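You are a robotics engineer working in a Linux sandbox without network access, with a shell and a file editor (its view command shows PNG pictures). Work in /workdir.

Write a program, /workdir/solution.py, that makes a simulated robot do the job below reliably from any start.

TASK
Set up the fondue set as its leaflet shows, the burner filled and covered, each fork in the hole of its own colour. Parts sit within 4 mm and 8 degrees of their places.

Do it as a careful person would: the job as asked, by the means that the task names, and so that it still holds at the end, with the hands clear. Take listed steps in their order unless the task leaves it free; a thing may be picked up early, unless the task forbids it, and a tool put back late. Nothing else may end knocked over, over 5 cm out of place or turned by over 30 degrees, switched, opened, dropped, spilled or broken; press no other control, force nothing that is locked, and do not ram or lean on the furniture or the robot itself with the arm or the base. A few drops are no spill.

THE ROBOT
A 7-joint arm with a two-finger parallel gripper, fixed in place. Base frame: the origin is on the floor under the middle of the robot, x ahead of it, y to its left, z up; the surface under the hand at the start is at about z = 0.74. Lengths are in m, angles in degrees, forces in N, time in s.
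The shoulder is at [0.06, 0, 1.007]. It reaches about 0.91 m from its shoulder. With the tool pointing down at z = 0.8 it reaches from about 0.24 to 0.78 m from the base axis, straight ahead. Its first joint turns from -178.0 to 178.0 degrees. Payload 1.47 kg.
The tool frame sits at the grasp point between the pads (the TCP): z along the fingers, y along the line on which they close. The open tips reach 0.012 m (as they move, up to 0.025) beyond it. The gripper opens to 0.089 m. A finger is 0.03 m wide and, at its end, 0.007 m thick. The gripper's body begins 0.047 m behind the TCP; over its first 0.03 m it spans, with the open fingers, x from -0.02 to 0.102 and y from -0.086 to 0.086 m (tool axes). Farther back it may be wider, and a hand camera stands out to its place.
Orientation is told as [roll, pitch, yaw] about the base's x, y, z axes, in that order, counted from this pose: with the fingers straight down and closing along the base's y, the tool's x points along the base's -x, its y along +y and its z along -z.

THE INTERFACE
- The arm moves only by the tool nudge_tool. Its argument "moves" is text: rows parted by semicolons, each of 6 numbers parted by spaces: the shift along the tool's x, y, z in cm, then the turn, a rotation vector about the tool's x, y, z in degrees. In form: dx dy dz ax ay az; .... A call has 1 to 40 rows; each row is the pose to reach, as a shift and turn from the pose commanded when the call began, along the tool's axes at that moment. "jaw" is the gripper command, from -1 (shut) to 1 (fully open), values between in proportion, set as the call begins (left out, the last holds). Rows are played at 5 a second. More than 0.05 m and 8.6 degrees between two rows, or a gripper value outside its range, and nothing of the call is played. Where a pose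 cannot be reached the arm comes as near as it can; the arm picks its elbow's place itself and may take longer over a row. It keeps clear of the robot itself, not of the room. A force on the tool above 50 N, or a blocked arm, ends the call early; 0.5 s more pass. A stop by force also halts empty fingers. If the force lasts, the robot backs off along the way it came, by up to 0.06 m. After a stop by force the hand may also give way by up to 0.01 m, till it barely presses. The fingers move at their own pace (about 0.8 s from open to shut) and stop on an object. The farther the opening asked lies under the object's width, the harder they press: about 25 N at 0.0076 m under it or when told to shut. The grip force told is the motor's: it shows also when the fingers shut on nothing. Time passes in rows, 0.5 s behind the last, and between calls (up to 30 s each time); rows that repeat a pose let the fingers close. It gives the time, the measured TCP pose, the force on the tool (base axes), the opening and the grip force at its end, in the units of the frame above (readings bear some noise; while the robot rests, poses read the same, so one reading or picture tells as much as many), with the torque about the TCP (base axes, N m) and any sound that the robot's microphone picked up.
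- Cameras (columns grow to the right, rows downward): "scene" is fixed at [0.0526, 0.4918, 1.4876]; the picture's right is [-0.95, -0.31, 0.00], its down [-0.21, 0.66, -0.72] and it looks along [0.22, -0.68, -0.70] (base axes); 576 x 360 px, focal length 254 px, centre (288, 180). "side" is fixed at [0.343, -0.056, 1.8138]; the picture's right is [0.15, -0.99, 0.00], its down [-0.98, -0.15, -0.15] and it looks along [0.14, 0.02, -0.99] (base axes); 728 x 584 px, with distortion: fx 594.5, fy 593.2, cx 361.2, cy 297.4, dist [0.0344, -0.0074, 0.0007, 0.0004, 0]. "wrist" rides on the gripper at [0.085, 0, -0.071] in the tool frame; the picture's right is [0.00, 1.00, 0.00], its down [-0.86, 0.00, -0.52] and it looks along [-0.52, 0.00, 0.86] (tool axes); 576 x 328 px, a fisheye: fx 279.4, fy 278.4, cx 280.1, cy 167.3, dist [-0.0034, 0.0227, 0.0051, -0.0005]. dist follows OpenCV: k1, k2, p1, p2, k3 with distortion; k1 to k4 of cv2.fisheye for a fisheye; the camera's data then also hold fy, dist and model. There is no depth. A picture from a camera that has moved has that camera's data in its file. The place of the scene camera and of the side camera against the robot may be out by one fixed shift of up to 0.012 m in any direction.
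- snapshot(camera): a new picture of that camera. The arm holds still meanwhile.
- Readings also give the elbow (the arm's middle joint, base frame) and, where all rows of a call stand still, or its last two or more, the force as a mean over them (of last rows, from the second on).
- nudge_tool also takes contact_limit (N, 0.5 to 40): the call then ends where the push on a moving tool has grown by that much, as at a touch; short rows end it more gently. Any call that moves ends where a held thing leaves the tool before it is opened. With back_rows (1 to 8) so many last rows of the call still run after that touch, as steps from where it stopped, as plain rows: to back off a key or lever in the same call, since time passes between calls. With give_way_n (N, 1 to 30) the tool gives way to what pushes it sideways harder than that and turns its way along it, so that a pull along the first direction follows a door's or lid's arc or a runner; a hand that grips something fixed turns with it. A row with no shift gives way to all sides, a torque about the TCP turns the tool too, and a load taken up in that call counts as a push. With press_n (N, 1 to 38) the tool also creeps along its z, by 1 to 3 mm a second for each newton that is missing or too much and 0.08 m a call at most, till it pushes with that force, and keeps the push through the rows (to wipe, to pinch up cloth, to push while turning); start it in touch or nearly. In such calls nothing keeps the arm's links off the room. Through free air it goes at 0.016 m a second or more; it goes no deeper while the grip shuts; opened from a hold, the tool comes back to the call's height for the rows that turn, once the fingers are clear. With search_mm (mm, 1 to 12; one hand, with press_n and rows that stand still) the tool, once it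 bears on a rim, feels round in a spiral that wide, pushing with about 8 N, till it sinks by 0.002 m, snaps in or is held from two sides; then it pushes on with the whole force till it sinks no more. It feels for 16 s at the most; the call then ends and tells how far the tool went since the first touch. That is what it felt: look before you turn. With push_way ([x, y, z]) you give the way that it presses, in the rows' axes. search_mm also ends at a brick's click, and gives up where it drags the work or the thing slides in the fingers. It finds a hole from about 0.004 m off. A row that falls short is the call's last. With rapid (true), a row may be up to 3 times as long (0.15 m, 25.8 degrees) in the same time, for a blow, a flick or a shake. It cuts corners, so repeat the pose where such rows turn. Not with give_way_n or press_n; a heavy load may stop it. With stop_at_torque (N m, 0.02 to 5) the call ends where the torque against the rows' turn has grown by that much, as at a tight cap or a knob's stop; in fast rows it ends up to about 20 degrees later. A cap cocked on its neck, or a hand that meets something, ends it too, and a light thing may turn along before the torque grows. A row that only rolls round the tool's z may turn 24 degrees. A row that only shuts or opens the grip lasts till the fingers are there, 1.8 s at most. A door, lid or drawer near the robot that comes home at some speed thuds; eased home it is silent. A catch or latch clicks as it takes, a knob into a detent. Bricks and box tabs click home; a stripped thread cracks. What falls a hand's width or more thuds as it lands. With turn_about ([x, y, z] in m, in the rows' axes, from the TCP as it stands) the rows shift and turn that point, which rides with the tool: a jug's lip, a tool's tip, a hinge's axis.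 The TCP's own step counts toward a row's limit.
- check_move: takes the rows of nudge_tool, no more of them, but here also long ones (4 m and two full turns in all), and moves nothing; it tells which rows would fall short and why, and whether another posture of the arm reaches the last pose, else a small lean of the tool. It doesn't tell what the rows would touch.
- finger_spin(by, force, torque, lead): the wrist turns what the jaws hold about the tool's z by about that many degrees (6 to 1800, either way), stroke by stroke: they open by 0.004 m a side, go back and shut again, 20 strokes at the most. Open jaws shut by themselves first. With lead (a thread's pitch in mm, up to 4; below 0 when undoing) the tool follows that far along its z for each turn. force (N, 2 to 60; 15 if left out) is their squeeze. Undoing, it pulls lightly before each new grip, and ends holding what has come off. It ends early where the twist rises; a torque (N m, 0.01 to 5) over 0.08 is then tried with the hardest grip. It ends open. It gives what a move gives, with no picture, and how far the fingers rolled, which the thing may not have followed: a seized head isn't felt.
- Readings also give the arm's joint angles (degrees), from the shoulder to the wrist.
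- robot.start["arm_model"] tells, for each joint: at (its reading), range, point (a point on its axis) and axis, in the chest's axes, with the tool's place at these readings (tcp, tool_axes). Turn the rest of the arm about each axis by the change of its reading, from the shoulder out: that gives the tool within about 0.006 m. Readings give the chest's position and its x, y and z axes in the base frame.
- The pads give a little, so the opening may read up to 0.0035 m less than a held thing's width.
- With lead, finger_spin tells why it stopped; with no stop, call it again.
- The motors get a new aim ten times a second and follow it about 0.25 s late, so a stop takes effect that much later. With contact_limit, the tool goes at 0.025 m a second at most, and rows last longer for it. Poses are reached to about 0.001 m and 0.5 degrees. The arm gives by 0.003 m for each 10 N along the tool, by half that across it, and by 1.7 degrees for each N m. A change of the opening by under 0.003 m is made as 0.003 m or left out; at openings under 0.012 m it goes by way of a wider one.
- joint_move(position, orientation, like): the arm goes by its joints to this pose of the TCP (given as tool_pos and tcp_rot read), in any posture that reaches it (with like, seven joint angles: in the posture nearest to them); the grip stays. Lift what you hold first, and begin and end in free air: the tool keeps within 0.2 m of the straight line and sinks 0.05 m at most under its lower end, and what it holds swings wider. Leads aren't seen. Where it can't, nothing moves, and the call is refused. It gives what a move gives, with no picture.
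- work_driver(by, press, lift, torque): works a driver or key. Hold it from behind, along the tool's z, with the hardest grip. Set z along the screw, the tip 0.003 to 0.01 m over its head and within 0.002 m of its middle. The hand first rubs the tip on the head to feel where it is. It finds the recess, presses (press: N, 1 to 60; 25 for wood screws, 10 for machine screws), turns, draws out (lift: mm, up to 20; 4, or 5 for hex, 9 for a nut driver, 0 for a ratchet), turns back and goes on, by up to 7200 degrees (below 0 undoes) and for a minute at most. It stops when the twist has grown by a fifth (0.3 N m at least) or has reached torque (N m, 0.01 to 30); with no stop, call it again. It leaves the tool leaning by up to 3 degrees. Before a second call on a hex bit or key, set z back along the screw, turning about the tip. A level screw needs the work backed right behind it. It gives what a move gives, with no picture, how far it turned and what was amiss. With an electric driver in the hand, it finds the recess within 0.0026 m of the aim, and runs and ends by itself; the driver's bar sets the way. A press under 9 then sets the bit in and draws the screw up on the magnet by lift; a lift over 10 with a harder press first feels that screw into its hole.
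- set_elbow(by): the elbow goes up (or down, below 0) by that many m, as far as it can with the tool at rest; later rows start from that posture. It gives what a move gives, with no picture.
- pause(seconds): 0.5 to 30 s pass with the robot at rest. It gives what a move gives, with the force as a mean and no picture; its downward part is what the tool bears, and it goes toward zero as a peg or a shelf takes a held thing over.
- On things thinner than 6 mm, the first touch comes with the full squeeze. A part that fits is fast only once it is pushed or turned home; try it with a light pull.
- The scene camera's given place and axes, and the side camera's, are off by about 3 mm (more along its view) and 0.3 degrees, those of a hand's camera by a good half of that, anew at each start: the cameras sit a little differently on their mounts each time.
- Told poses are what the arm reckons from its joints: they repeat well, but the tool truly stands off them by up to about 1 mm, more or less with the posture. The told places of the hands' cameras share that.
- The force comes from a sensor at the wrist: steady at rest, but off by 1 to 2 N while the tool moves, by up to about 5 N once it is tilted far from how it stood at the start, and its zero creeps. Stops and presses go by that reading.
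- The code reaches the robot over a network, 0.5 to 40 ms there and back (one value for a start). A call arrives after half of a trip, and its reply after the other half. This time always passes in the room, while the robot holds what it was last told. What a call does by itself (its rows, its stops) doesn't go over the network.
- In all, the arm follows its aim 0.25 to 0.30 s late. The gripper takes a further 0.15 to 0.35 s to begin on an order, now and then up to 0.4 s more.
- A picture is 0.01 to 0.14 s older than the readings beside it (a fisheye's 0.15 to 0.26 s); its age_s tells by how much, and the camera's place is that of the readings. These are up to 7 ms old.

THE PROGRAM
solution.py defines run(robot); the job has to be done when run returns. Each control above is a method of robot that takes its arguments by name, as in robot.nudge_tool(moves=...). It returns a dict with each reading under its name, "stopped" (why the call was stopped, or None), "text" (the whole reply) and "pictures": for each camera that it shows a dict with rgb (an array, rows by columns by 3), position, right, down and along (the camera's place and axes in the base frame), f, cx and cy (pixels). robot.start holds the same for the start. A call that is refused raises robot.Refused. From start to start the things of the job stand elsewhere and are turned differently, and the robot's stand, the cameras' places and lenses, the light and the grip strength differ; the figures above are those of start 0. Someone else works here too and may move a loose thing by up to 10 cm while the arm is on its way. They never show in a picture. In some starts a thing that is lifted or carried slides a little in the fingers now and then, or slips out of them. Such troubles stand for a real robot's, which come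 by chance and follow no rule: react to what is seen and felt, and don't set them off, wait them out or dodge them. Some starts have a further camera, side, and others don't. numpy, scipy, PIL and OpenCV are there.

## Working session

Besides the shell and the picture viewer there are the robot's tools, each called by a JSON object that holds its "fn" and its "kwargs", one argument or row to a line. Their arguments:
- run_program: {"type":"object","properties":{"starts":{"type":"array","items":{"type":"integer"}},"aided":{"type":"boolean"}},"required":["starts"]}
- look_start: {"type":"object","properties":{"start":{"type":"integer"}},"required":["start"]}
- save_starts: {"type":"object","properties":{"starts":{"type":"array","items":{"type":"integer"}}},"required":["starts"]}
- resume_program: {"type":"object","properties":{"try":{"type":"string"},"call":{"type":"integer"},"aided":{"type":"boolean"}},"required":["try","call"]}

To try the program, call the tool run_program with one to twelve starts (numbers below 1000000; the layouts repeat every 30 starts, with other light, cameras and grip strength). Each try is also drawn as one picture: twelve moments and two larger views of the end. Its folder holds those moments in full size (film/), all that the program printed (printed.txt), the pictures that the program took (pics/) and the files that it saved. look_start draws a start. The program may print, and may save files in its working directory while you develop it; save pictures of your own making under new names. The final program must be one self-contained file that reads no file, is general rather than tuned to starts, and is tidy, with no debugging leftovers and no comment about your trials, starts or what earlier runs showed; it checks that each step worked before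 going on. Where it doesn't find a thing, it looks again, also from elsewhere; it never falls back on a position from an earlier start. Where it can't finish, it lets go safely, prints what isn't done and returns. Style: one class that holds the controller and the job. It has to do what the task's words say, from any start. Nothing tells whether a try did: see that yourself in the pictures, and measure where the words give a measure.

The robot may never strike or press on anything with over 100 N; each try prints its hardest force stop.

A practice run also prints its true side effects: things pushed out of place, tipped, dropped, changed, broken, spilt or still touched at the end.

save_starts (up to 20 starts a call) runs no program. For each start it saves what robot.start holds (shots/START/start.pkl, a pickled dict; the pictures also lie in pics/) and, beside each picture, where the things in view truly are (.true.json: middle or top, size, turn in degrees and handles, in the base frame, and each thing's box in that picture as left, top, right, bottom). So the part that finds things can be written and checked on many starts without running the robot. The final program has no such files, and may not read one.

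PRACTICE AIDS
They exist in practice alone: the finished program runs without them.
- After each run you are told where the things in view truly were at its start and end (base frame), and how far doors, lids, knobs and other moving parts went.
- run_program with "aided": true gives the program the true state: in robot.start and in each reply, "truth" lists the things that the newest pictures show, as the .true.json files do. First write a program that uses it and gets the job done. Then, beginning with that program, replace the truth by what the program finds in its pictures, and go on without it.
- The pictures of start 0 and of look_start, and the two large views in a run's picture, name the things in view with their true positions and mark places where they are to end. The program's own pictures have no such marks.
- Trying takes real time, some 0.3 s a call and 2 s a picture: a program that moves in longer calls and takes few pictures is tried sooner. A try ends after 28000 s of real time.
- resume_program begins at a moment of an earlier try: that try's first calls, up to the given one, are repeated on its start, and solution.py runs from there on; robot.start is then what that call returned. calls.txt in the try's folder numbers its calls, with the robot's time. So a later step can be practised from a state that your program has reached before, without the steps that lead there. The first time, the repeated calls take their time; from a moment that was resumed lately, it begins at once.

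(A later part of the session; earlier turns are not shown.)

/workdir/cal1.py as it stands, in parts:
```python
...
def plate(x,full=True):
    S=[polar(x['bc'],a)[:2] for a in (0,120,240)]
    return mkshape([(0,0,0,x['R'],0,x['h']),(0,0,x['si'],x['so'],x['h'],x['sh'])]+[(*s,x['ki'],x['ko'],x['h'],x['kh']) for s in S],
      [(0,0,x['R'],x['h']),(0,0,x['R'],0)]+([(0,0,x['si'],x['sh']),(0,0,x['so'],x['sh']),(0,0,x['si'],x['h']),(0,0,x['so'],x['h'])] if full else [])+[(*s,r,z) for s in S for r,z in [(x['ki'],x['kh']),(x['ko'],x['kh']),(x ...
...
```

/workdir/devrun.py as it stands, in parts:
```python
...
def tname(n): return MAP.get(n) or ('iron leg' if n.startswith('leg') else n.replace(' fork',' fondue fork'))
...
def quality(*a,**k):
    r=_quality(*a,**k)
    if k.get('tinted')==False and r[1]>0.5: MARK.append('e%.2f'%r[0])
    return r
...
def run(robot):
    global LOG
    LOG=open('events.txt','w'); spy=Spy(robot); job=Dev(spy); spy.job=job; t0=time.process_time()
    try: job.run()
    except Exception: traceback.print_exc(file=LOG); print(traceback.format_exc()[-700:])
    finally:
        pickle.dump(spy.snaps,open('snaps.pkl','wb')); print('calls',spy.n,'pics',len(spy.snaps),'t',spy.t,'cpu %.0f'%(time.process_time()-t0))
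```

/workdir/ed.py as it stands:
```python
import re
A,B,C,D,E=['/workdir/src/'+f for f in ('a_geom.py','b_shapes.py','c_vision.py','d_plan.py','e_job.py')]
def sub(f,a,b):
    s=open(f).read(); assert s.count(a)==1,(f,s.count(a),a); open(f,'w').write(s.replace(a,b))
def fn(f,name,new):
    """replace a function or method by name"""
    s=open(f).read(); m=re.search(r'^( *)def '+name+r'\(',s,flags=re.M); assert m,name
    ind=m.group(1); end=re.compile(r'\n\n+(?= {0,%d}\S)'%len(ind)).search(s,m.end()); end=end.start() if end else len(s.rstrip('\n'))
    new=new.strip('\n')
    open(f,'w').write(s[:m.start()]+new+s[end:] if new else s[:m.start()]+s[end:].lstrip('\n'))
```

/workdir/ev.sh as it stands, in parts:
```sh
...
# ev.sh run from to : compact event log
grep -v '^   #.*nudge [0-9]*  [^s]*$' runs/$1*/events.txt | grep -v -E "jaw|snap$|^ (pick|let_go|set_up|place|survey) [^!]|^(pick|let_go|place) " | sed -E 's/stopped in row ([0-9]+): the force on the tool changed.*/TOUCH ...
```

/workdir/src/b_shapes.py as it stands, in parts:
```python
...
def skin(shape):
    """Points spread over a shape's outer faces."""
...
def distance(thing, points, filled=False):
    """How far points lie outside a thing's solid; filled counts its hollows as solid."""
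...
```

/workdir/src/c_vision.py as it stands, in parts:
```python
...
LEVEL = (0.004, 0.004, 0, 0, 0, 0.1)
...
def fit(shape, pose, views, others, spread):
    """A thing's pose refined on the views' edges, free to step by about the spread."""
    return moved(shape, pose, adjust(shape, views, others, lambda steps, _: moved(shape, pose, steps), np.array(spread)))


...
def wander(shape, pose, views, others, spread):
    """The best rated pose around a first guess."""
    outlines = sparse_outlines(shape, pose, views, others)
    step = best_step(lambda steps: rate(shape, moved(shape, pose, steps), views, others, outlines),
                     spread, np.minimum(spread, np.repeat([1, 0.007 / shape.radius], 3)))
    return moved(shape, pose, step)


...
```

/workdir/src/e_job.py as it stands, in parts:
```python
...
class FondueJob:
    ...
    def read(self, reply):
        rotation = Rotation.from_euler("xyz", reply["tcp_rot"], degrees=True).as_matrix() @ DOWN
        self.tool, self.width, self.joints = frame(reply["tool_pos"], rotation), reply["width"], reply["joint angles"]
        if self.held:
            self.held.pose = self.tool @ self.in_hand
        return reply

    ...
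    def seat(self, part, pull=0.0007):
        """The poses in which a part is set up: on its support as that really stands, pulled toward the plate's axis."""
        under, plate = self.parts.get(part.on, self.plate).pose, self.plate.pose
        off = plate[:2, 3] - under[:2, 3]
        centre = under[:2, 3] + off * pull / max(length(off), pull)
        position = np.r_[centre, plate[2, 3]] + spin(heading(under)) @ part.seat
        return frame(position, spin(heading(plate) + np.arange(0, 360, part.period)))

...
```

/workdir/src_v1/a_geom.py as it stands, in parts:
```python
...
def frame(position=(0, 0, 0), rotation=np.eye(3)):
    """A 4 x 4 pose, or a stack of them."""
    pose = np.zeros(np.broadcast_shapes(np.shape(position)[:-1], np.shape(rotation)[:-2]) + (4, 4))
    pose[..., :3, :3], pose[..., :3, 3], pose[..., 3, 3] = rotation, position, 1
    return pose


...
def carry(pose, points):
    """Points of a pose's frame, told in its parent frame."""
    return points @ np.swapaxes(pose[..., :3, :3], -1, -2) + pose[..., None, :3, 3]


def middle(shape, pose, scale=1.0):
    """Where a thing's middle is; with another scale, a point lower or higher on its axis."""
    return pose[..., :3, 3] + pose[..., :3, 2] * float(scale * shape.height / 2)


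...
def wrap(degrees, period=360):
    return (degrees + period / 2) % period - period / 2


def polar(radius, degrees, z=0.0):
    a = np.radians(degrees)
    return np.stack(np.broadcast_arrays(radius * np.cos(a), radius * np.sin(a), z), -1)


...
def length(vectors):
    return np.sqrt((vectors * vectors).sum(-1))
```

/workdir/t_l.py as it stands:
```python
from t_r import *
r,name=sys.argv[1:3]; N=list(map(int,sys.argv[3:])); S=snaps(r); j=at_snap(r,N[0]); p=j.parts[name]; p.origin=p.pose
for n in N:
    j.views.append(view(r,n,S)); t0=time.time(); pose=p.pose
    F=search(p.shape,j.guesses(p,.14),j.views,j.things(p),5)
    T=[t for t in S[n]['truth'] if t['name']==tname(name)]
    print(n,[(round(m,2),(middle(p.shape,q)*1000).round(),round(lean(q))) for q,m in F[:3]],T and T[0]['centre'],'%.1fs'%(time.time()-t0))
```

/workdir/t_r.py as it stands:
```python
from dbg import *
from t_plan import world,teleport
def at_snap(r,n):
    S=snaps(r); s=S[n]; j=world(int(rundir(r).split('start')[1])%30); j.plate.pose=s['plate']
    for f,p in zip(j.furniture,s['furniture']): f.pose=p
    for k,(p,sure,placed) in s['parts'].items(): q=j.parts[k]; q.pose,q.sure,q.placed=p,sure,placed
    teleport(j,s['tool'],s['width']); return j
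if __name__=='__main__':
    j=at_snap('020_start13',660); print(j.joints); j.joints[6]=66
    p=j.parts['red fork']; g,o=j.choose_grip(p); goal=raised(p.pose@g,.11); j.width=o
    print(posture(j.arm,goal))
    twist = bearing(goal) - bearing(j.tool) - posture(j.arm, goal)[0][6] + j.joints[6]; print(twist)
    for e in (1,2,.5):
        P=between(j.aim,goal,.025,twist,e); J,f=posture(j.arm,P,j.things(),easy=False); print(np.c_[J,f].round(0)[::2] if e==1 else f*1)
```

View /workdir/v/m.png

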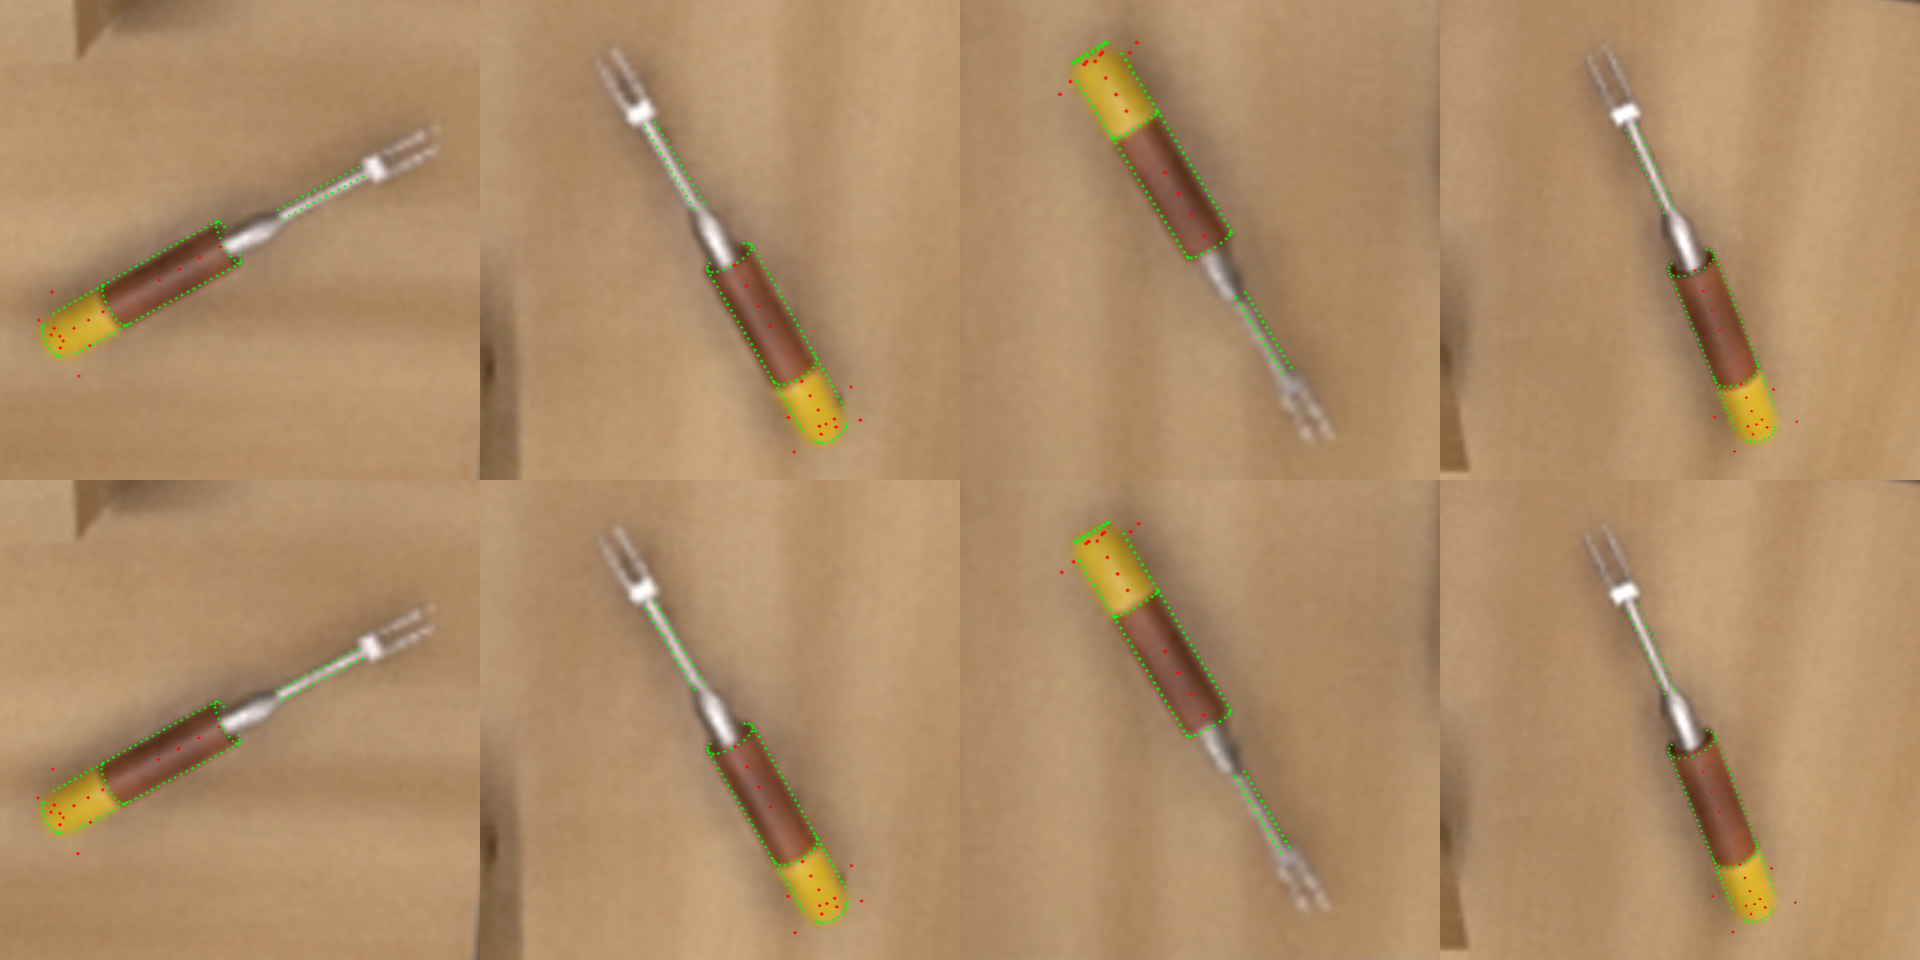

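```bash
cd /workdir; export OMP_NUM_THREADS=1; cat > /tmp/e.py <<'EOF'
import sys; sys.path.insert(0,'/workdir')
from ed import *
fn(C,'footing','''
def gaps_to(others, shape, pose):
    """How far each point of a thing's skin is from the others."""
    points = carry(pose, shape.skin)
    gaps = [np.maximum(distance(other, points), 0 if shape.slender and other.shape.holed else -1) for other in others]
    return np.min(gaps or [np.zeros(len(points))], 0)


def footing(shape, pose, others):
    """How believably a thing rests on the others (0 to 1): it doesn't sink into them, float or topple."""
    gaps = gaps_to(others, shape, pose)
    props = (shape.skin[gaps < gaps.min() + 0.004] - shape.balance) @ pose[:2, :3].T
    steady = (props @ polar(1, np.arange(0, 360, 30))[:, :2].T).max(0).min() > -0.004
    return np.exp(-(max(gaps.min() - 0.005, -0.002 - gaps.min(), 0) / 0.004) ** 2) * (1 if steady else 0.8)
''')
fn(C,'settle','''
def fit_at_rest(shape, pose, views, others, spread):
    """A fit that doesn't float: the thing is let down along the line of sight until it touches the others."""
    pose = fit(shape, pose, views, others, spread)
    gap, sight = gaps_to(others, shape, pose).min(), middle(shape, pose) - views[0].camera[:3, 3]
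    if spread[2] and 0.001 < gap < 0.015:
        pose = fit(shape, frame(sight * gap / abs(sight[2])) @ pose, views, others, LEVEL)
    return pose


def settle(shape, pose, views, others, likely, possible):
    """The best fit near a guess, and its quality: within the likely spread, unless the wider one fits clearly better."""
    near = fit_at_rest(shape, pose, views, others, likely)
    far = fit_at_rest(shape, wander(shape, pose, views, others, possible), views, others, possible)
    near_mark, far_mark = (quality(shape, p, views, others)[0] * footing(shape, p, others) for p in (near, far))
    apart = length(carry(near, shape.skin) - carry(far, shape.skin)).max()
    return (far, far_mark) if far_mark > near_mark * (1.08 if apart > 0.002 else 1.3) else (near, near_mark)
''')
s=open('/workdir/devrun.py').read()
s=s.replace('''    finally:
''','''    finally:
        try: verdict(robot,job)
        except Exception as e: print('verdict',repr(e))
''')
s+='''
def verdict(robot,job):
    if 'truth' not in robot.start: return
    T={}
    for cam in ('wrist','scene'):
        t=robot.snapshot(camera=cam)['truth']; t=t if isinstance(t,list) else t['things']
        for x in t: T[x['name']+str(x['centre'])]=x
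    y0=round(job.plate.pose[1,3]/.005)*.005; y0=job.plate.pose[1,3] if 'y0' not in globals() else y0
    t=robot.start['truth']; t=t if isinstance(t,list) else t['things']
    for x in t:
        if x['name']=='red fondue fork': y0=x['centre'][1]+.18
    Z={'burner cup':773,'fuel gel':780,'collar':790,'snuffer':809,'pot ring':857,'pot':889,'fork ring':929}; out=[]; worst=0
    for n,p in job.parts.items():
        want=np.array([550+1000*p.seat[0]+10*(n=='pot ring'),1000*(y0+p.seat[1]),Z.get(n,812 if 'leg' in n else 934)])
        c=[x for x in T.values() if x['name']==tname(n)]
        if not c: out.append(n+'?'); continue
        x=min(c,key=lambda x:length(np.array(x['centre'])*1000-want)); e=np.array(x['centre'])*1000-want
        yaw=abs(wrap(x['yaw']+90,p.shape.period)) if p.shape.period else 0; worst=max(worst,length(e))
        if length(e)>2.4 or x['tilt']>3 or yaw>3: out.append('%s %s t%d y%d'%(n,e.round(),x['tilt'],yaw))
    print('worst %.1f'%worst,'; '.join(out))
'''
open('/workdir/devrun.py','w').write(s)
EOF
python3 /tmp/e.py; python3 t_l.py 020_start13 "yellow fork" 585 588 | sed 's/np.float64//g; s/array//g'; cat t_find.py | head -30; (timeout 500 python3 t_find.py 5 13 > v/o1.txt & timeout 500 python3 t_find.py 22 25 > v/o2.txt; wait; cut -c1-600 v/o1.txt v/o2.txt)
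```

```text
585 [((0.59), ([ 593., -271.,  758.]), 90), ((0.5), ([ 595., -270.,  766.]), 96), ((0.31), ([ 606., -255.,  816.]), 15)] [0.594, -0.271, 0.759] 1.3s
588 [((0.6), ([ 594., -270.,  760.]), 91), ((0.6), ([ 594., -270.,  760.]), 91), ((0.21), ([ 575., -277.,  758.]), 90)] [0.594, -0.271, 0.759] 2.1s
from lib import *
MAP={'burner cup':'burner cup','fuel gel':'fuel gel insert','collar':'brass burner collar','snuffer':'snuffer','pot ring':'iron pot ring','pot':'fondue pot','fork ring':'fork ring'}
def tname(n): return MAP.get(n) or ('iron leg' if n.startswith('leg') else n.replace(' fork',' fondue fork'))
_search=search; LAST=[]
def search(*a):
    r=_search(*a); LAST[:]=r; return r
import lib; lib.search=search
class J(FondueJob):
    def find_plate(self):
        v=self.pre[0]; self.views.append(v); y=0.05; t0=time.time()
        spots = grid(np.arange(0.35, 0.85, 0.008), np.arange(y - 0.4, y + 0.4, 0.008), [TABLE_Z + 0.012])
        guesses = frame(spots[:, None], spin(np.arange(-60, 60, 15))).reshape(-1, 4, 4)
        pose,mark=search(PLATE, guesses, [v], [], 1)[0]
        self.plate.pose = frame([*pose[:2, 3], TABLE_Z + 0.012], spin(wrap(heading(pose), 120)))
        print('plate',pose[:3,3],'%.1f %.2f %.1fs'%(heading(pose),mark,time.time()-t0))
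        self.views+=self.pre[1:]
    def look_at(self,*a): pass
    def find(self,part,span=None,bar=FOUND):
        t0=time.time(); ok=super().find(part,span,bar); n=tname(part.name)
        if not LAST: print('   ',part.name,'nothing'); return ok
        c=middle(part.shape,LAST[0][0]); t=min([self.T[x] for x in self.T if x==n or n=='iron leg' and x.startswith(n)],key=lambda t:length(c-t['centre'])); e=(c-t['centre'])*1000
        if n=='iron pot ring': e[0]+=10
        print('  %-10s'%part.name[:10],'err',e.round(1),'tilt %.0f/%d'%(lean(LAST[0][0]),t['tilt']),'q',' '.join('%.2f@%d'%(q,1000*length(pose[:3,3]-LAST[0][0][:3,3])) for pose,q in LAST),'%.1fs'%(time.time()-t0),'' if ok else 'MISS',flush=True)
        return ok
    def locate(self,part): part.sure or self.find(part)
if __name__=='__main__':
  for s in map(int,sys.argv[1:]):
    st=pickle.load(open(f'shots/{s}/start.pkl','rb')); j=J(Record(start=st)); j.T=truth(s); print('start',s)
    j.pre=[load_view(f) for f in sorted(glob.glob(f'runs/011_start{s}/pics/*wrist.png'))[1:]]
    j.survey()
start 5
plate [0.5499 0.0608 0.7575] 0.3 0.50 0.2s
  blue fork  err [ 0.4  0.5 -0.3] tilt 0/0 q 0.50@0 0.8s MISS
  white fork err [ 0.1  0.3 -0.3] tilt 0/0 q 0.37@0 0.18@119 0.08@110 0.04@228 0.00@194 2.7s MISS
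  green fork err [ 0.1 -0.1 -0.3] tilt 0/0 q 0.55@0 0.8s 
  purple for err [ 0.2  1.2 -0.3] tilt 0/0 q 0.49@0 0.9s MISS
  yellow for err [ 0.   0.6 -0.3] tilt 0/0 q 0.54@0 0.9s 
  red fork   err [-0.   0.6 -0.3] tilt 0/0 q 0.55@0 0.15@550 1.3s 
  blue fork  err [ 0.5  0.5 -0.3] tilt 0/0 q 0.51@0 0.8s 
  white fork err [ 0.1  0.3 -0.3] tilt 0/0 q 0.48@0 0.08@110 0.04@228 0.00@102 0.00@194 2.5s 
  purple for err [ 0.2  1.2 -0.3] tilt 0/0 q 0.49@0 0.9s 
  leg 1      err [-0.8  0.6  0.5] tilt 0/0 q 0.60@0 0.52@50 0.50@100 0.08@178 0.06@173 3.7s 
  leg 2      err [-0.5  0.7  0.5] tilt 0/0 q 0.53@0 0.50@49 0.16@50 0.08@218 0.06@223 3.9s 
  leg 3      err [-0.7  0.7  0.5] tilt 0/0 q 0.53@0 0.16@100 0.15@49 0.08@262 0.06@272 4.0s 
  pot        err [-1.7 -0.1  1.6] tilt 12/13 q 0.59@0 0.57@3 9.2s 
  fork ring  err [-0.3  0.6  0.8] tilt 0/0 q 0.60@0 0.03@407 12.3s 
  pot ring   err [-0.6  0.7  0.2] tilt 0/0 q 0.66@0 0.11@621 5.3s 
  fuel gel   err [ 0.2 -0.2  0.4] tilt 0/0 q 0.43@0 1.0s 
  collar     err [ 0.3 -0.1  0.5] tilt 22/21 q 0.62@0 1.5s 
  snuffer    err [-0.3 -0.2  0.3] tilt 0/0 q 0.73@0 0.29@167 0.17@105 0.05@207 0.02@214 4.3s 
  burner cup err [0.1 0.5 0.5] tilt 0/0 q 0.57@0 0.24@234 0.21@93 0.20@224 0.20@341 5.5s 
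start 13
plate [0.5514 0.0103 0.752 ] 0.2 0.50 0.3s
  blue fork  err [ 0.5 -0.5 -0.5] tilt 0/0 q 0.57@0 0.7s 
  white fork err [ 0.4 -0.4 -0.5] tilt 0/0 q 0.42@0 0.10@205 0.04@225 0.00@107 0.00@300 2.5s MISS
  green fork err [ 0.4 -0.7 -0.5] tilt 0/0 q 0.64@0 0.8s 
  purple for err [ 0.4 -0.1 -0.5] tilt 0/0 q 0.58@0 0.8s 
  yellow for err [ 0.6 -0.3 -0.5] tilt 0/0 q 0.58@0 0.8s 
  red fork   err [ 0.4 -0.4 -0.5] tilt 0/0 q 0.59@0 0.8s 
  white fork err [ 0.4 -0.4 -0.5] tilt 0/0 q 0.55@0 0.10@205 0.04@225 0.00@107 0.00@300 2.7s 
  leg 1      err [ 0.4 -0.3  0.3] tilt 0/0 q 0.61@0 0.56@100 0.54@50 0.09@219 0.00@305 3.8s 
  leg 2      err [ 0.2 -0.3  0.3] tilt 0/0 q 0.56@0 0.55@49 0.17@100 0.09@302 0.00@384 3.8s 
  leg 3      err [ 0.4 -0.3  0.3] tilt 0/0 q 0.55@0 0.17@50 0.16@49 0.09@259 0.00@343 3.9s 
  pot        err [ 0.1 -0.5  0.7] tilt 16/16 q 0.65@0 0.34@7 9.6s 
  fork ring  err [ 0.4 -0.1  0.6] tilt 0/0 q 0.65@0 0.04@400 14.3s 
  pot ring   err [0.2 0.  0.1] tilt 0/0 q 0.69@0 0.17@619 5.6s 
  fuel gel   err [ 0.6 -0.6  0.3] tilt 0/0 q 0.74@0 1.4s 
  collar     err [-0.5  1.3  0.8] tilt 0/0 q 0.31@0 1.4s MISS
  snuffer    err [-0.1 -1.   0.1] tilt 0/0 q 0.75@0 0.27@334 0.10@85 0.09@71 0.08@101 4.7s 
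  burner cup err [0.7 0.2 0.3] tilt 0/0 q 0.58@0 0.46@277 0.23@122 0.21@112 0.20@136 5.8s 
start 22
plate [0.5549 0.0122 0.7605] 0.1 0.56 0.3s
  blue fork  err [ 1.6  0.2 -0. ] tilt 0/0 q 0.56@0 0.8s 
  white fork err [ 1.1  0.6 -0. ] tilt 0/0 q 0.43@0 0.14@77 0.11@149 0.06@156 0.05@227 3.0s MISS
  green fork err [ 1.   0.7 -0. ] tilt 0/0 q 0.61@0 0.9s 
  purple for err [ 1.2  0.7 -0. ] tilt 0/0 q 0.53@0 0.9s 
  yellow for err [ 1.4  0.4 -0. ] tilt 0/0 q 0.59@0 1.0s 
  red fork   err [ 1.5  0.6 -0. ] tilt 0/0 q 0.59@0 1.0s 
  white fork err [ 1.1  0.6 -0. ] tilt 0/0 q 0.55@0 0.16@62 0.11@149 0.06@156 0.05@227 3.0s 
  leg 1      err [0.5 0.6 0.8] tilt 0/0 q 0.63@0 0.58@100 0.53@50 0.13@220 0.00@294 3.6s 
  leg 2      err [0.3 0.9 0.8] tilt 0/0 q 0.58@0 0.55@50 0.17@100 0.13@303 0.00@375 3.6s 
  leg 3      err [0.4 0.8 0.8] tilt 0/0 q 0.55@0 0.17@50 0.16@50 0.13@260 0.00@333 4.2s 
  pot        err [0.  1.1 2.7] tilt 12/13 q 0.58@0 0.43@3 10.0s 
  fork ring  err [1.1 0.7 1.1] tilt 0/0 q 0.64@0 0.02@395 12.6s 
  pot ring   err [0.8 1.  0.5] tilt 0/0 q 0.69@0 0.17@622 5.3s 
  fuel gel   err [ 1.6 -0.9  0.7] tilt 0/0 q 0.71@0 1.3s 
  collar     err [1.  0.7 1.2] tilt 0/0 q 0.66@0 1.5s 
  snuffer    err [ 1.1 -1.   0.6] tilt 0/0 q 0.71@0 0.27@325 0.17@156 0.15@66 0.11@49 4.5s 
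  burner cup err [1.9 0.1 0.8] tilt 0/0 q 0.50@0 0.24@97 0.24@162 0.23@203 0.22@351 5.6s 
start 25
plate [ 0.5514 -0.0889  0.752 ] -0.1 0.51 0.3s
  blue fork  err [ 0.7 -0.3 -0.7] tilt 0/0 q 0.52@0 0.7s 
  white fork err [ 0.6 -0.2 -0.7] tilt 0/0 q 0.38@0 0.09@122 0.06@196 0.05@226 0.00@106 2.9s MISS
  green fork err [ 0.6 -0.6 -0.7] tilt 0/0 q 0.59@0 0.8s 
  purple for err [ 0.7  0.3 -0.7] tilt 0/0 q 0.49@0 0.8s MISS
  yellow for err [ 0.8  0.2 -0.7] tilt 0/0 q 0.49@0 0.8s MISS
  red fork   err [ 0.4 -0.1 -0.7] tilt 0/0 q 0.53@0 0.8s 
  white fork err [ 0.6 -0.3 -0.7] tilt 0/0 q 0.51@0 0.11@125 0.06@196 0.05@226 0.00@106 3.0s 
  purple for err [ 0.7  0.3 -0.7] tilt 0/0 q 0.49@0 0.9s 
  yellow for err [ 0.8  0.1 -0.7] tilt 0/0 q 0.54@0 0.9s 
  leg 1      err [0.1 0.3 0.1] tilt 0/0 q 0.57@0 0.53@100 0.52@50 0.11@221 0.07@164 4.0s 
  leg 2      err [-0.3  0.7  0.1] tilt 0/0 q 0.53@0 0.53@50 0.16@100 0.11@306 0.07@263 4.0s 
  leg 3      err [-0.1  0.6  0.1] tilt 0/0 q 0.53@0 0.16@50 0.15@50 0.11@262 0.07@214 4.1s 
  pot        err [0.5 0.3 0.2] tilt 13/13 q 0.64@0 0.60@3 9.5s 
  fork ring  err [0.5 0.5 0.4] tilt 0/0 q 0.60@0 13.4s 
  pot ring   err [ 0.4  0.6 -0.2] tilt 0/0 q 0.67@0 0.18@620 5.5s 
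  fuel gel   err [ 0.7 -0.5  0. ] tilt 0/0 q 0.72@0 1.2s 
  collar     err [0.4 0.5 0.5] tilt 0/0 q 0.41@0 0.11@208 0.10@214 0.09@226 0.07@246 4.5s 
  snuffer    err [ 0.8 -0.8 -0.1] tilt 0/0 q 0.72@0 0.24@292 0.22@288 0.22@285 0.06@126 4.4s 
  burner cup err [ 0.4 -0.4 -0.2] tilt 28/25 q 0.44@0 0.26@182 0.23@410 0.23@112 0.21@153 5.3s 
```

{"fn": "run_program", "kwargs": {
  "starts": [3,4,6,7,8,11],
  "aided": true
}}

```text
start 3: the simulator could not run this start; take another

start 4: the simulator could not run this start; take another

start 6: the simulator could not run this start; take another

start 7: the program ran to its end; ended at 814 s after 461 calls; force stops 0; side effects: none; picture: runs/022_start7/film.png
truly, at the start (base frame, m): burner cup middle [0.45, -0.145, 0.764], turned 57.0 degrees; fuel gel insert middle [0.674, -0.302, 0.767], turned -119.0 degrees; brass burner collar middle [0.71, -0.047, 0.764], turned -71.0 degrees; snuffer middle [0.465, -0.301, 0.764], turned 153.0 degrees; iron leg middle [0.48, 0.275, 0.805], turned -90.0 degrees; iron leg middle [0.48, 0.225, 0.805], turned -90.0 degrees; iron leg middle [0.48, 0.175, 0.805], turned -90.0 degrees; iron pot ring middle [0.59, 0.21, 0.758], turned -90.0 degrees; fondue pot middle [0.725, 0.386, 0.783], turned -24.0 degrees; fork ring middle [0.704, 0.12, 0.765], turned -90.0 degrees; red fondue fork middle [0.73, -0.17, 0.821], turned -90.0 degrees; yellow fondue fork middle [0.68, -0.215, 0.821], turned -90.0 degrees; green fondue fork middle [0.68, -0.125, 0.821], turned -90.0 degrees; blue fondue fork middle [0.73, -0.215, 0.821], turned -90.0 degrees; white fondue fork middle [0.68, -0.17, 0.821], turned -90.0 degrees; purple fondue fork middle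 [0.73, -0.125, 0.821], turned -90.0 degrees
truly, at the end (base frame, m): burner cup middle [0.55, 0.009, 0.773], turned 90.0 degrees; fuel gel insert middle [0.55, 0.009, 0.78], turned -99.0 degrees; brass burner collar middle [0.549, 0.01, 0.79], turned -84.0 degrees; snuffer middle [0.549, 0.011, 0.809], turned -173.0 degrees; iron leg middle [0.515, 0.071, 0.812], turned -120.0 degrees; iron leg middle [0.515, -0.051, 0.812], turned -135.0 degrees; iron leg middle [0.62, 0.01, 0.812], turned -120.0 degrees; iron pot ring middle [0.561, 0.01, 0.857], turned -90.0 degrees; fondue pot middle [0.55, 0.009, 0.889], turned -90.0 degrees; fork ring middle [0.551, 0.01, 0.929], turned -90.0 degrees; red fondue fork middle [0.552, -0.029, 0.934], turned -90.0 degrees; yellow fondue fork middle [0.584, -0.01, 0.934], turned -90.0 degrees; green fondue fork middle [0.585, 0.03, 0.934], turned -89.0 degrees; blue fondue fork middle [0.551, 0.049, 0.934], turned -89.0 degrees; white fondue fork middle [0.517, 0.03, 0.934], turned -89.0 degrees; purple fondue fork middle [0.517, -0.01, 0.934], turned -90.0 degrees
pot ring: it slipped out of the fingers
The fondue set is set up.
worst 2.0 
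calls 459 pics 81 t 812.6 cpu 192

start 8: the program ran to its end; ended at 1003 s after 579 calls; force stops 1, the hardest at 110 N; side effects: none; picture: runs/022_start8/film.png
truly, at the start (base frame, m): burner cup middle [0.655, -0.204, 0.764], turned -38.0 degrees; fuel gel insert middle [0.462, -0.053, 0.767], turned -61.0 degrees; brass burner collar middle [0.58, -0.04, 0.764], turned -90.0 degrees; snuffer middle [0.763, -0.209, 0.764], turned -39.0 degrees; iron leg middle [0.48, 0.375, 0.805], turned -90.0 degrees; iron leg middle [0.48, 0.325, 0.805], turned -90.0 degrees; iron leg middle [0.48, 0.275, 0.805], turned -90.0 degrees; iron pot ring middle [0.59, 0.31, 0.758], turned -90.0 degrees; fondue pot middle [0.595, 0.486, 0.783], turned -179.0 degrees; fork ring middle [0.704, 0.22, 0.765], turned -90.0 degrees; red fondue fork middle [0.73, -0.07, 0.821], turned -90.0 degrees; yellow fondue fork middle [0.68, -0.115, 0.821], turned -90.0 degrees; green fondue fork middle [0.68, -0.025, 0.821], turned -90.0 degrees; blue fondue fork middle [0.73, -0.115, 0.821], turned -90.0 degrees; white fondue fork middle [0.68, -0.07, 0.821], turned -90.0 degrees; purple fondue fork middle [0.73, -0.025, 0.821], turned -90.0 degrees
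truly, at the end (base frame, m): burner cup middle [0.55, 0.11, 0.773], turned -23.0 degrees; fuel gel insert middle [0.549, 0.11, 0.78], turned -53.0 degrees; brass burner collar middle [0.549, 0.11, 0.79], turned -120.0 degrees; snuffer middle [0.549, 0.11, 0.809], turned -15.0 degrees; iron leg middle [0.515, 0.171, 0.812], turned -122.0 degrees; iron leg middle [0.515, 0.049, 0.812], turned -138.0 degrees; iron leg middle [0.62, 0.11, 0.812], turned -119.0 degrees; iron pot ring middle [0.559, 0.109, 0.857], turned -90.0 degrees; fondue pot middle [0.549, 0.109, 0.889], turned 91.0 degrees; fork ring middle [0.55, 0.109, 0.929], turned -90.0 degrees; red fondue fork middle [0.549, 0.07, 0.934], turned -90.0 degrees; yellow fondue fork middle [0.584, 0.09, 0.934], turned -90.0 degrees; green fondue fork middle [0.584, 0.128, 0.934], turned -90.0 degrees; blue fondue fork middle [0.55, 0.148, 0.934], turned -90.0 degrees; white fondue fork middle [0.516, 0.129, 0.934], turned -90.0 degrees; purple fondue fork middle [0.516, 0.09, 0.934], turned -75.0 degrees
fork ring: it does not sit in its place
fork ring: the fingers met something
fork ring: it does not sit in its place
The fondue set is set up.
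worst 1.6 
calls 577 pics 102 t 1002.2 cpu 196

start 11: the simulator could not run this start; take another
```

```bash
cd /workdir; sed -n '/^set_up fork ring/,/^set_up blue/p' runs/022_start8/events.txt | sed -E 's/stopped in row ([0-9]+): the force on the tool changed.*/TOUCH \1/; s/ +/ /g' | cut -c1-170 | head -120
```

```text
set_up fork ring ...
pick fork ring ...
 choose_grip fork ring [703.8 219.5 765.4] l0 h0 ERR [-0.2 -0.5 0.4] tilt 0 yaw -90 pitch 0 open 44 0.4s
 #258 t438 nudge 3 {'jaw': -0.022} [ 574.1 158.8 1015.2] [ 1.5 21. 149.7] w43.1 F [-0.2 0.3 0.1] J3 1 J7 64 
 #259 t440 nudge 8 [704.6 218.9 875.9] [ -0.1 -0.1 -179.9] w43.1 F [-0.1 0.4 -0.3] J3 7 J7 21 
 #260 t441 nudge 2 [704.5 218.7 876.1] [ -0.1 0. -180. ] w43.1 F [-0.1 0.4 0.1] J3 7 J7 21 
 #261 snap
 look_around fork ring [704.4 219.5 765.4] l0 h-0 ERR [ 0.4 -0.5 0.4] tilt 0 yaw -90 e0.81 e0.82 0.72 0.4s
 #262 t444 nudge 7 [704.2 218.8 815.8] [ -0.1 0. 180. ] w43.1 F [0.1 0.4 0.1] J3 6 J7 21 
 #263 t445 nudge 2 [704.3 219.1 816.3] [ -0.1 0. -180. ] w43.1 F [0.1 0.4 0. ] J3 6 J7 21 
 #264 snap
 look_around fork ring [704.4 219.5 765.4] l0 h-0 ERR [ 0.4 -0.5 0.4] tilt 0 yaw -90 e0.53 e0.77 0.72 0.4s
 #265 t446 nudge 1 [704.3 219.1 816.2] [ -0.1 0. -180. ] w43.1 F [0. 0.4 0.1] J3 6 J7 21 
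 #266 t452 nudge 29 {'contact_limit': 4} [705.6 219.2 788.9] [ 0. 0.1 180. ] w43.1 F [-0.1 0.5 2.6] J3 6 J7 21 
 feel left 2.0 0.0s
 #267 t454 nudge 3 {'jaw': -1.0} [705.2 219.2 789.4] [ 0. 0.2 180. ] w36.7 F [-0.1 -0.8 4.3] J3 6 J7 22 
 #268 t455 nudge 3 [704.9 219.1 804.2] [ 0. 0.2 180. ] w36.7 F [-0.2 0.8 -0.9] J3 6 J7 21 
 pick fork ring [705. 219.1 782.3] l0 h0 ERR [ 1. -0.9 17.3] tilt 0 yaw -90 1.3s
place fork ring ...
 #269 t456 nudge 2 [704.6 219. 827. ] [ 0. 0.2 180. ] w36.7 F [-0.1 0.5 -1.1] J3 6 J7 21 
 #270 t459 nudge 11 [549.2 110.3 987.4] [ 0. 0.1 179.9] w36.7 F [ 0.4 0.3 -1. ] J3 6 J7 13 
 #271 t460 nudge 1 [549.7 110.4 976.8] [ 0. 0.2 180. ] w36.7 F [-0.1 0.6 -1.4] J3 6 J7 13 
 #272 t461 nudge 2 [549.5 110.5 976. ] [ 0. 0.2 180. ] w36.7 F [-0.1 0.4 -1.6] J3 6 J7 13 
 #273 snap
 gauge fork ring [548.6 110.1 952.3] l0 h0 ERR [-0.4 0.1 0.3] tilt 0 yaw -90 in hand [-1. 0.4 37.2] e0.66 [-1. 0.4 1.8]0 q0.66 0.3s
 #274 t462 nudge 1 [550.7 110.2 977.7] [ 0. 0.2 180. ] w36.7 F [ 0. 0.3 -1.2] J3 6 J7 13 
 #275 t464 nudge 3 [550.7 109.5 966.9] [ 0. 0.1 180. ] w36.7 F [-0.1 0.6 -1.1] J3 6 J7 13 
 #276 t468 nudge 21 {'contact_limit': 4} [551.3 109.6 953.9] [ 0. 0.3 180. ] w36.7 F [ 2.3 1.2 -0.1] J3 6 J7 13 TOUCH 17
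 feel left 7.8 0.0s
 #277 t468 nudge 1 [551.2 109.5 953.8] [ 0. 0.3 180. ] w36.7 F [ 2.6 0.9 -0.3] J3 6 J7 13 
 place fork ring [550.4 109.1 930.1] l0 h0 ERR [ 1.4 -0.9 -21.9] tilt 0 yaw -90 0.5s
 centre fork ring [550.4 109.1 930.1] l0 h0 ERR [ 1.4 -0.9 -21.9] tilt 0 yaw -90 0.0s
let_go ...
 #278 t470 nudge 3 {'jaw': -0.022} [550. 109.7 953.5] [ 0. 0.2 180. ] w43.1 F [-0.1 0.7 0.2] J3 6 J7 13 
 #279 t472 nudge 4 [550.3 109.7 983.8] [ 0. 0.3 180. ] w43.1 F [0.1 0.5 0.1] J3 6 J7 13 
 let_go 0.0s
 #280 t472 nudge 2 [ 550.6 109.7 1033.5] [ 0. 0. 180.] w43.1 F [ 0. 0.5 -0.2] J3 6 J7 13 
 #281 t474 nudge 2 [ 550.7 109.8 1033.9] [ 0. 0. 180.] w43.1 F [0. 0.6 0.1] J3 6 J7 13 
 #282 snap
 #283 t476 nudge 10 [ 547.7 104. 1063.8] [ -0.1 -0.1 -110.2] w43.1 F [0.1 0.5 0.3] J3 7 J7 -57 
 #284 t477 nudge 2 [ 547.7 104.1 1063.9] [ -0.2 -0.1 -110.3] w43.1 F [0. 0.4 0.3] J3 7 J7 -57 
 #285 snap
 check !! it does not sit in its place [0.76, 'e0.81', 0.76, 'e0.81']
recover fork ring ...
 #286 t479 nudge 3 {'jaw': -0.022} [ 547.7 104.1 1063.9] [ -0.2 -0.1 -110.3] w43.1 F [0.2 0.5 0.2] J3 7 J7 -57 
 #287 t481 nudge 6 [ 548.1 104.6 1113.6] [ -0.2 -0.1 -110.3] w43.1 F [0.3 0.5 0.2] J3 8 J7 -57 
 recover fork ring [550.4 109.1 930.1] l0 h0 ERR [ 5.4 -0.9 0.1] tilt 0 yaw -90 0.0s
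pick fork ring ...
 #288 t484 nudge 10 [ 566. 109. 1120.1] [ 0.2 -0.2 179.8] w43.1 F [0.1 0.3 0.2] J3 4 J7 13 
 #289 t484 nudge 2 [ 566. 109.3 1120.1] [ 0.2 -0.2 180. ] w43.1 F [0.3 0.3 0. ] J3 4 J7 13 
 #290 snap
 find fork ring [544.8 109.3 929.2] l0 h0 ERR [-0.2 -0.7 -0.8] tilt 0 yaw -90 True 0.68 0.11 0.68 0.0 0.68 2.3s
 choose_grip fork ring [544.8 109.3 929.2] l0 h0 ERR [-0.2 -0.7 -0.8] tilt 0 yaw -90 pitch 0 open 44 0.4s
 #291 t490 nudge 9 [ 545.2 109.8 1040.6] [ 0.4 -0.1 -119.9] w43.1 F [0. 0.4 0.6] J3 7 J7 -47 
 #292 t491 nudge 2 [ 545.1 109.7 1040.2] [ 0.3 -0.1 -120. ] w43.1 F [0. 0.3 0.4] J3 7 J7 -47 
 #293 snap
 look_around fork ring [545.1 109.2 929.2] l0 h0 ERR [ 0.1 -0.8 -0.8] tilt 0 yaw -90 e0.75 e0.80 0.72 0.4s
 #294 t493 nudge 7 [544.8 109.8 979.3] [ 0.3 -0.2 -120. ] w43.1 F [0.1 0. 0.3] J3 7 J7 -46 
 #295 t494 nudge 2 [545. 109.9 979.9] [ 0.3 -0.1 -120. ] w43.1 F [0.2 0.1 0.4] J3 7 J7 -46 
 #296 snap
 look_around fork ring [545.4 109.1 929.2] l0 h-0 ERR [ 0.4 -0.9 -0.8] tilt 0 yaw -90 e0.67 e0.78 0.71 e0.67 e0.65 0.4s
 #297 t495 nudge 1 [544.7 108.6 979.8] [ 0.3 -0.1 -120. ] w43.1 F [0.3 0.4 0.4] J3 7 J7 -47 
 #298 t502 nudge 29 {'contact_limit': 4} [545.6 111.3 958. ] [ 0. 0.4 -119.9] w43.6 F [0.9 0.9 2.7] J3 7 J7 -47 TOUCH 29
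 feel left 7.2 0.0s
 pick !! the fingers met something []
recover fork ring ...
 #299 t503 nudge 3 {'jaw': -0.02} [545. 108.9 952.9] [ 0.3 -0.1 -120. ] w43.1 F [-0.1 0.1 0.6] J3 7 J7 -46 
 #300 t505 nudge 5 [ 545.5 109.2 1003. ] [ 0.3 -0.1 -120. ] w43.1 F [0.2 0.5 0.2] J3 7 J7 -47 
 recover fork ring [545.4 109.1 929.2] l0 h-0 ERR [ 0.4 -0.9 -0.8] tilt 0 yaw -90 0.0s
pick fork ring ...
 #301 t508 nudge 9 [ 560.5 109.1 1119.8] [ 0.1 0.3 179.8] w43.1 F [-0.2 0.6 0.7] J3 5 J7 13 
 #302 t508 nudge 2 [ 560. 109.1 1119.4] [ 0.1 0.3 179.9] w43.1 F [0.1 0.4 0.5] J3 5 J7 13 
 #303 snap
 find fork ring [545.4 109.8 929.2] l0 h-0 ERR [-0.6 -0.2 -0.8] tilt 0 yaw -90 True 0.68 0.68 0.0 0.68 2.2s
 choose_grip fork ring [545.4 109.8 929.2] l0 h-0 ERR [-0.6 -0.2 -0.8] tilt 0 yaw -90 pitch 0 open 44 0.4s
 #304 t514 nudge 9 [ 544.7 110.1 1040. ] [ 0. 0.4 119.7] w43.1 F [0.1 0.3 0.2] J3 3 J7 74 
 #305 t515 nudge 2 [ 544.5 110.1 1039.9] [ 0. 0.3 119.9] w43.1 F [0.3 0.2 0.3] J3 3 J7 73 
 #306 snap
 look_around fork ring [545.2 110. 929.2] l0 h-0 ERR [-0.8 -0. -0.8] tilt 0 yaw -90 e0.75 e0.77 0.73 0.4s
 #307 t517 nudge 7 [545.3 110.2 979.5] [ 0.1 0.3 119.9] w43.1 F [0.5 0.1 0.4] J3 3 J7 73 
 #308 t518 nudge 2 [545. 110.2 979.7] [ 0. 0.3 119.9] w43.1 F [0.2 0.2 0.3] J3 3 J7 73 
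 #309 snap
 look_around fork ring [545.2 110.2 929.2] l0 h-0 ERR [-0.8 0.2 -0.8] tilt 0 yaw -90 e0.71 e0.75 0.72 0.4s
 #310 t519 nudge 1 [545. 110.2 979.7] [ 0. 0.3 119.9] w43.1 F [0.1 0.4 0.3] J3 3 J7 73 
 #311 t526 nudge 29 {'contact_limit': 4} [545.6 110.2 952.9] [ 0. 0.4 119.9] w43.1 F [0.3 0.3 2.8] J3 3 J7 74 
 feel left 1.9 0.0s
 #312 t528 nudge 3 {'jaw': -1.0} [546.2 110.3 953.6] [ 0. 0.4 119.8] w36.7 F [0.5 0.6 4.6] J3 3 J7 74 
 #313 t529 nudge 3 [545.2 110. 966.4] [ 0. 0.4 119.9] w36.7 F [ 0.2 0.5 -1.1] J3 3 J7 74 
 pick fork ring [545.3 109.9 944.5] l0 h-0 ERR [-0.7 -0.1 14.5] tilt 0 yaw -90 71.1s
place fork ring ...
 #314 t530 nudge 1 [544.6 110. 979.1] [ 0. 0.4 119.9] w36.7 F [ 0.2 0.5 -1.1] J3 3 J7 74 
 #315 t531 nudge 1 [549.6 108.8 987.4] [ -0.3 0. 119.8] w36.7 F [ 0.3 0.3 -0.9] J3 3 J7 73 
 #316 t532 nudge 1 [550. 109.3 976.9] [ -0.3 0. 119.9] w36.7 F [ 0.1 0.4 -1.1] J3 3 J7 73 
 #317 t533 nudge 2 [549.6 109.2 976.6] [ -0.3 0. 119.9] w36.7 F [ 0.2 0.7 -1.2] J3 3 J7 73 
 #318 snap
 gauge fork ring [549.5 108.9 952.8] l0 h-0 ERR [-0.5 -0.1 0.8] tilt 1 yaw -90 in hand [ 0.2 0.4 37.3] e0.67 [0.2 0.4 1.9]0 q0.67 0.3s
 #319 t535 nudge 1 [550.1 110.1 978.1] [ -0.3 0. 119.9] w36.7 F [ 0.3 0.4 -0.9] J3 3 J7 73 
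 #320 t536 nudge 3 [550.3 109.7 966.9] [ -0.3 0. 119.9] w36.7 F [ 0.5 0.5 -0.8] J3 3 J7 73 
 #321 t539 nudge 21 {'contact_limit': 4} [550. 110. 960.] [ -0.4 0. 119.9] w36.7 F [-0.3 0.4 1.2] J3 3 J7 73 TOUCH 11
 feel left 13.8 0.0s
 #322 t540 nudge 2 [549.9 109.3 978.4] [ 0.3 0.1 119.9] w36.7 F [ 0.1 0.4 -1.2] J3 3 J7 73 
 #323 t541 nudge 2 [549.9 109.2 978.2] [ 0.3 0.1 119.9] w36.7 F [ 0.2 0.3 -1.2] J3 3 J7 73 
 #324 snap
 #325 t543 nudge 1 [549.6 109.4 989.8] [ 0.3 0.1 119.9] w36.7 F [ 0. 0.5 -1.3] J3 3 J7 73 
 #326 t545 nudge 6 [478.9 230.5 993. ] [ 0.2 0.2 120.3] w36.7 F [ 0.3 0.2 -1. ] J3 10 J7 89 
 #327 t546 nudge 2 [479. 230.2 992.8] [ 0.3 0.1 120.3] w36.7 F [ 0. 0.3 -1. ] J3 10 J7 89 
 #328 snap
 gauge fork ring [478.6 229.8 968.8] l1 h0 ERR [-0.4 -0.2 -0.2] tilt 0 yaw -90 in hand [ 0.2 0.4 37.5] e0.68 [0. 0. 0.3]0 q0.68 e0.70 [0. 0. 0.3]0 q0.70 0.9s
 #329 t549 nudge 6 [550.6 108.9 990.1] [ 0. -0.4 120.3] w36.7 F [ 0.1 0.2 -1.1] J3 3 J7 72 
 #330 t550 nudge 1 [549.9 109.5 978.6] [ 0. -0.3 120.3] w36.7 F [ 0. 0.2 -1.3] J3 3 J7 72 
 #331 t551 nudge 1 [551. 109.4 979. ] [ 0. -0.4 119.8] w36.7 F [ 0.2 0.5 -1. ] J3 3 J7 73 
 #332 t552 nudge 3 [550.6 109.6 967.2] [ 0. -0.4 119.8] w36.7 F [ 0.3 0.5 -1.2] J3 3 J7 73 
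 #333 t555 nudge 21 {'contact_limit': 4} [551. 109.5 960.6] [ 0. -0.3 119.8] w36.7 F [-0.4 0.3 0.7] J3 3 J7 73 TOUCH 11
 feel left 14.2 0.0s
 #334 t556 nudge 2 [549.8 109.5 977.7] [ 0.4 -0.6 120.3] w36.7 F [ 0.2 0.3 -1.3] J3 3 J7 72 
 #335 t557 nudge 1 [549. 111.8 979. ] [ -0.1 -0.3 119.8] w36.7 F [ 0.4 0.2 -1.5] J3 3 J7 73 
 #336 t559 nudge 3 [548.7 111.6 967.9] [ 0. -0.3 119.8] w36.7 F [ 0.4 0.3 -1.4] J3 3 J7 73 
 #337 t562 nudge 22 {'contact_limit': 4} [548.9 111.2 959.7] [ -0.1 -0.3 119.8] w36.7 F [ 0.2 0.3 -1.3] J3 3 J7 73 TOUCH 12
 feel left 13.3 0.0s
 #338 t563 nudge 2 [549. 112.4 978.4] [ 0.3 -0.6 120.2] w36.7 F [-0.1 0.3 -1.6] J3 3 J7 72 
```

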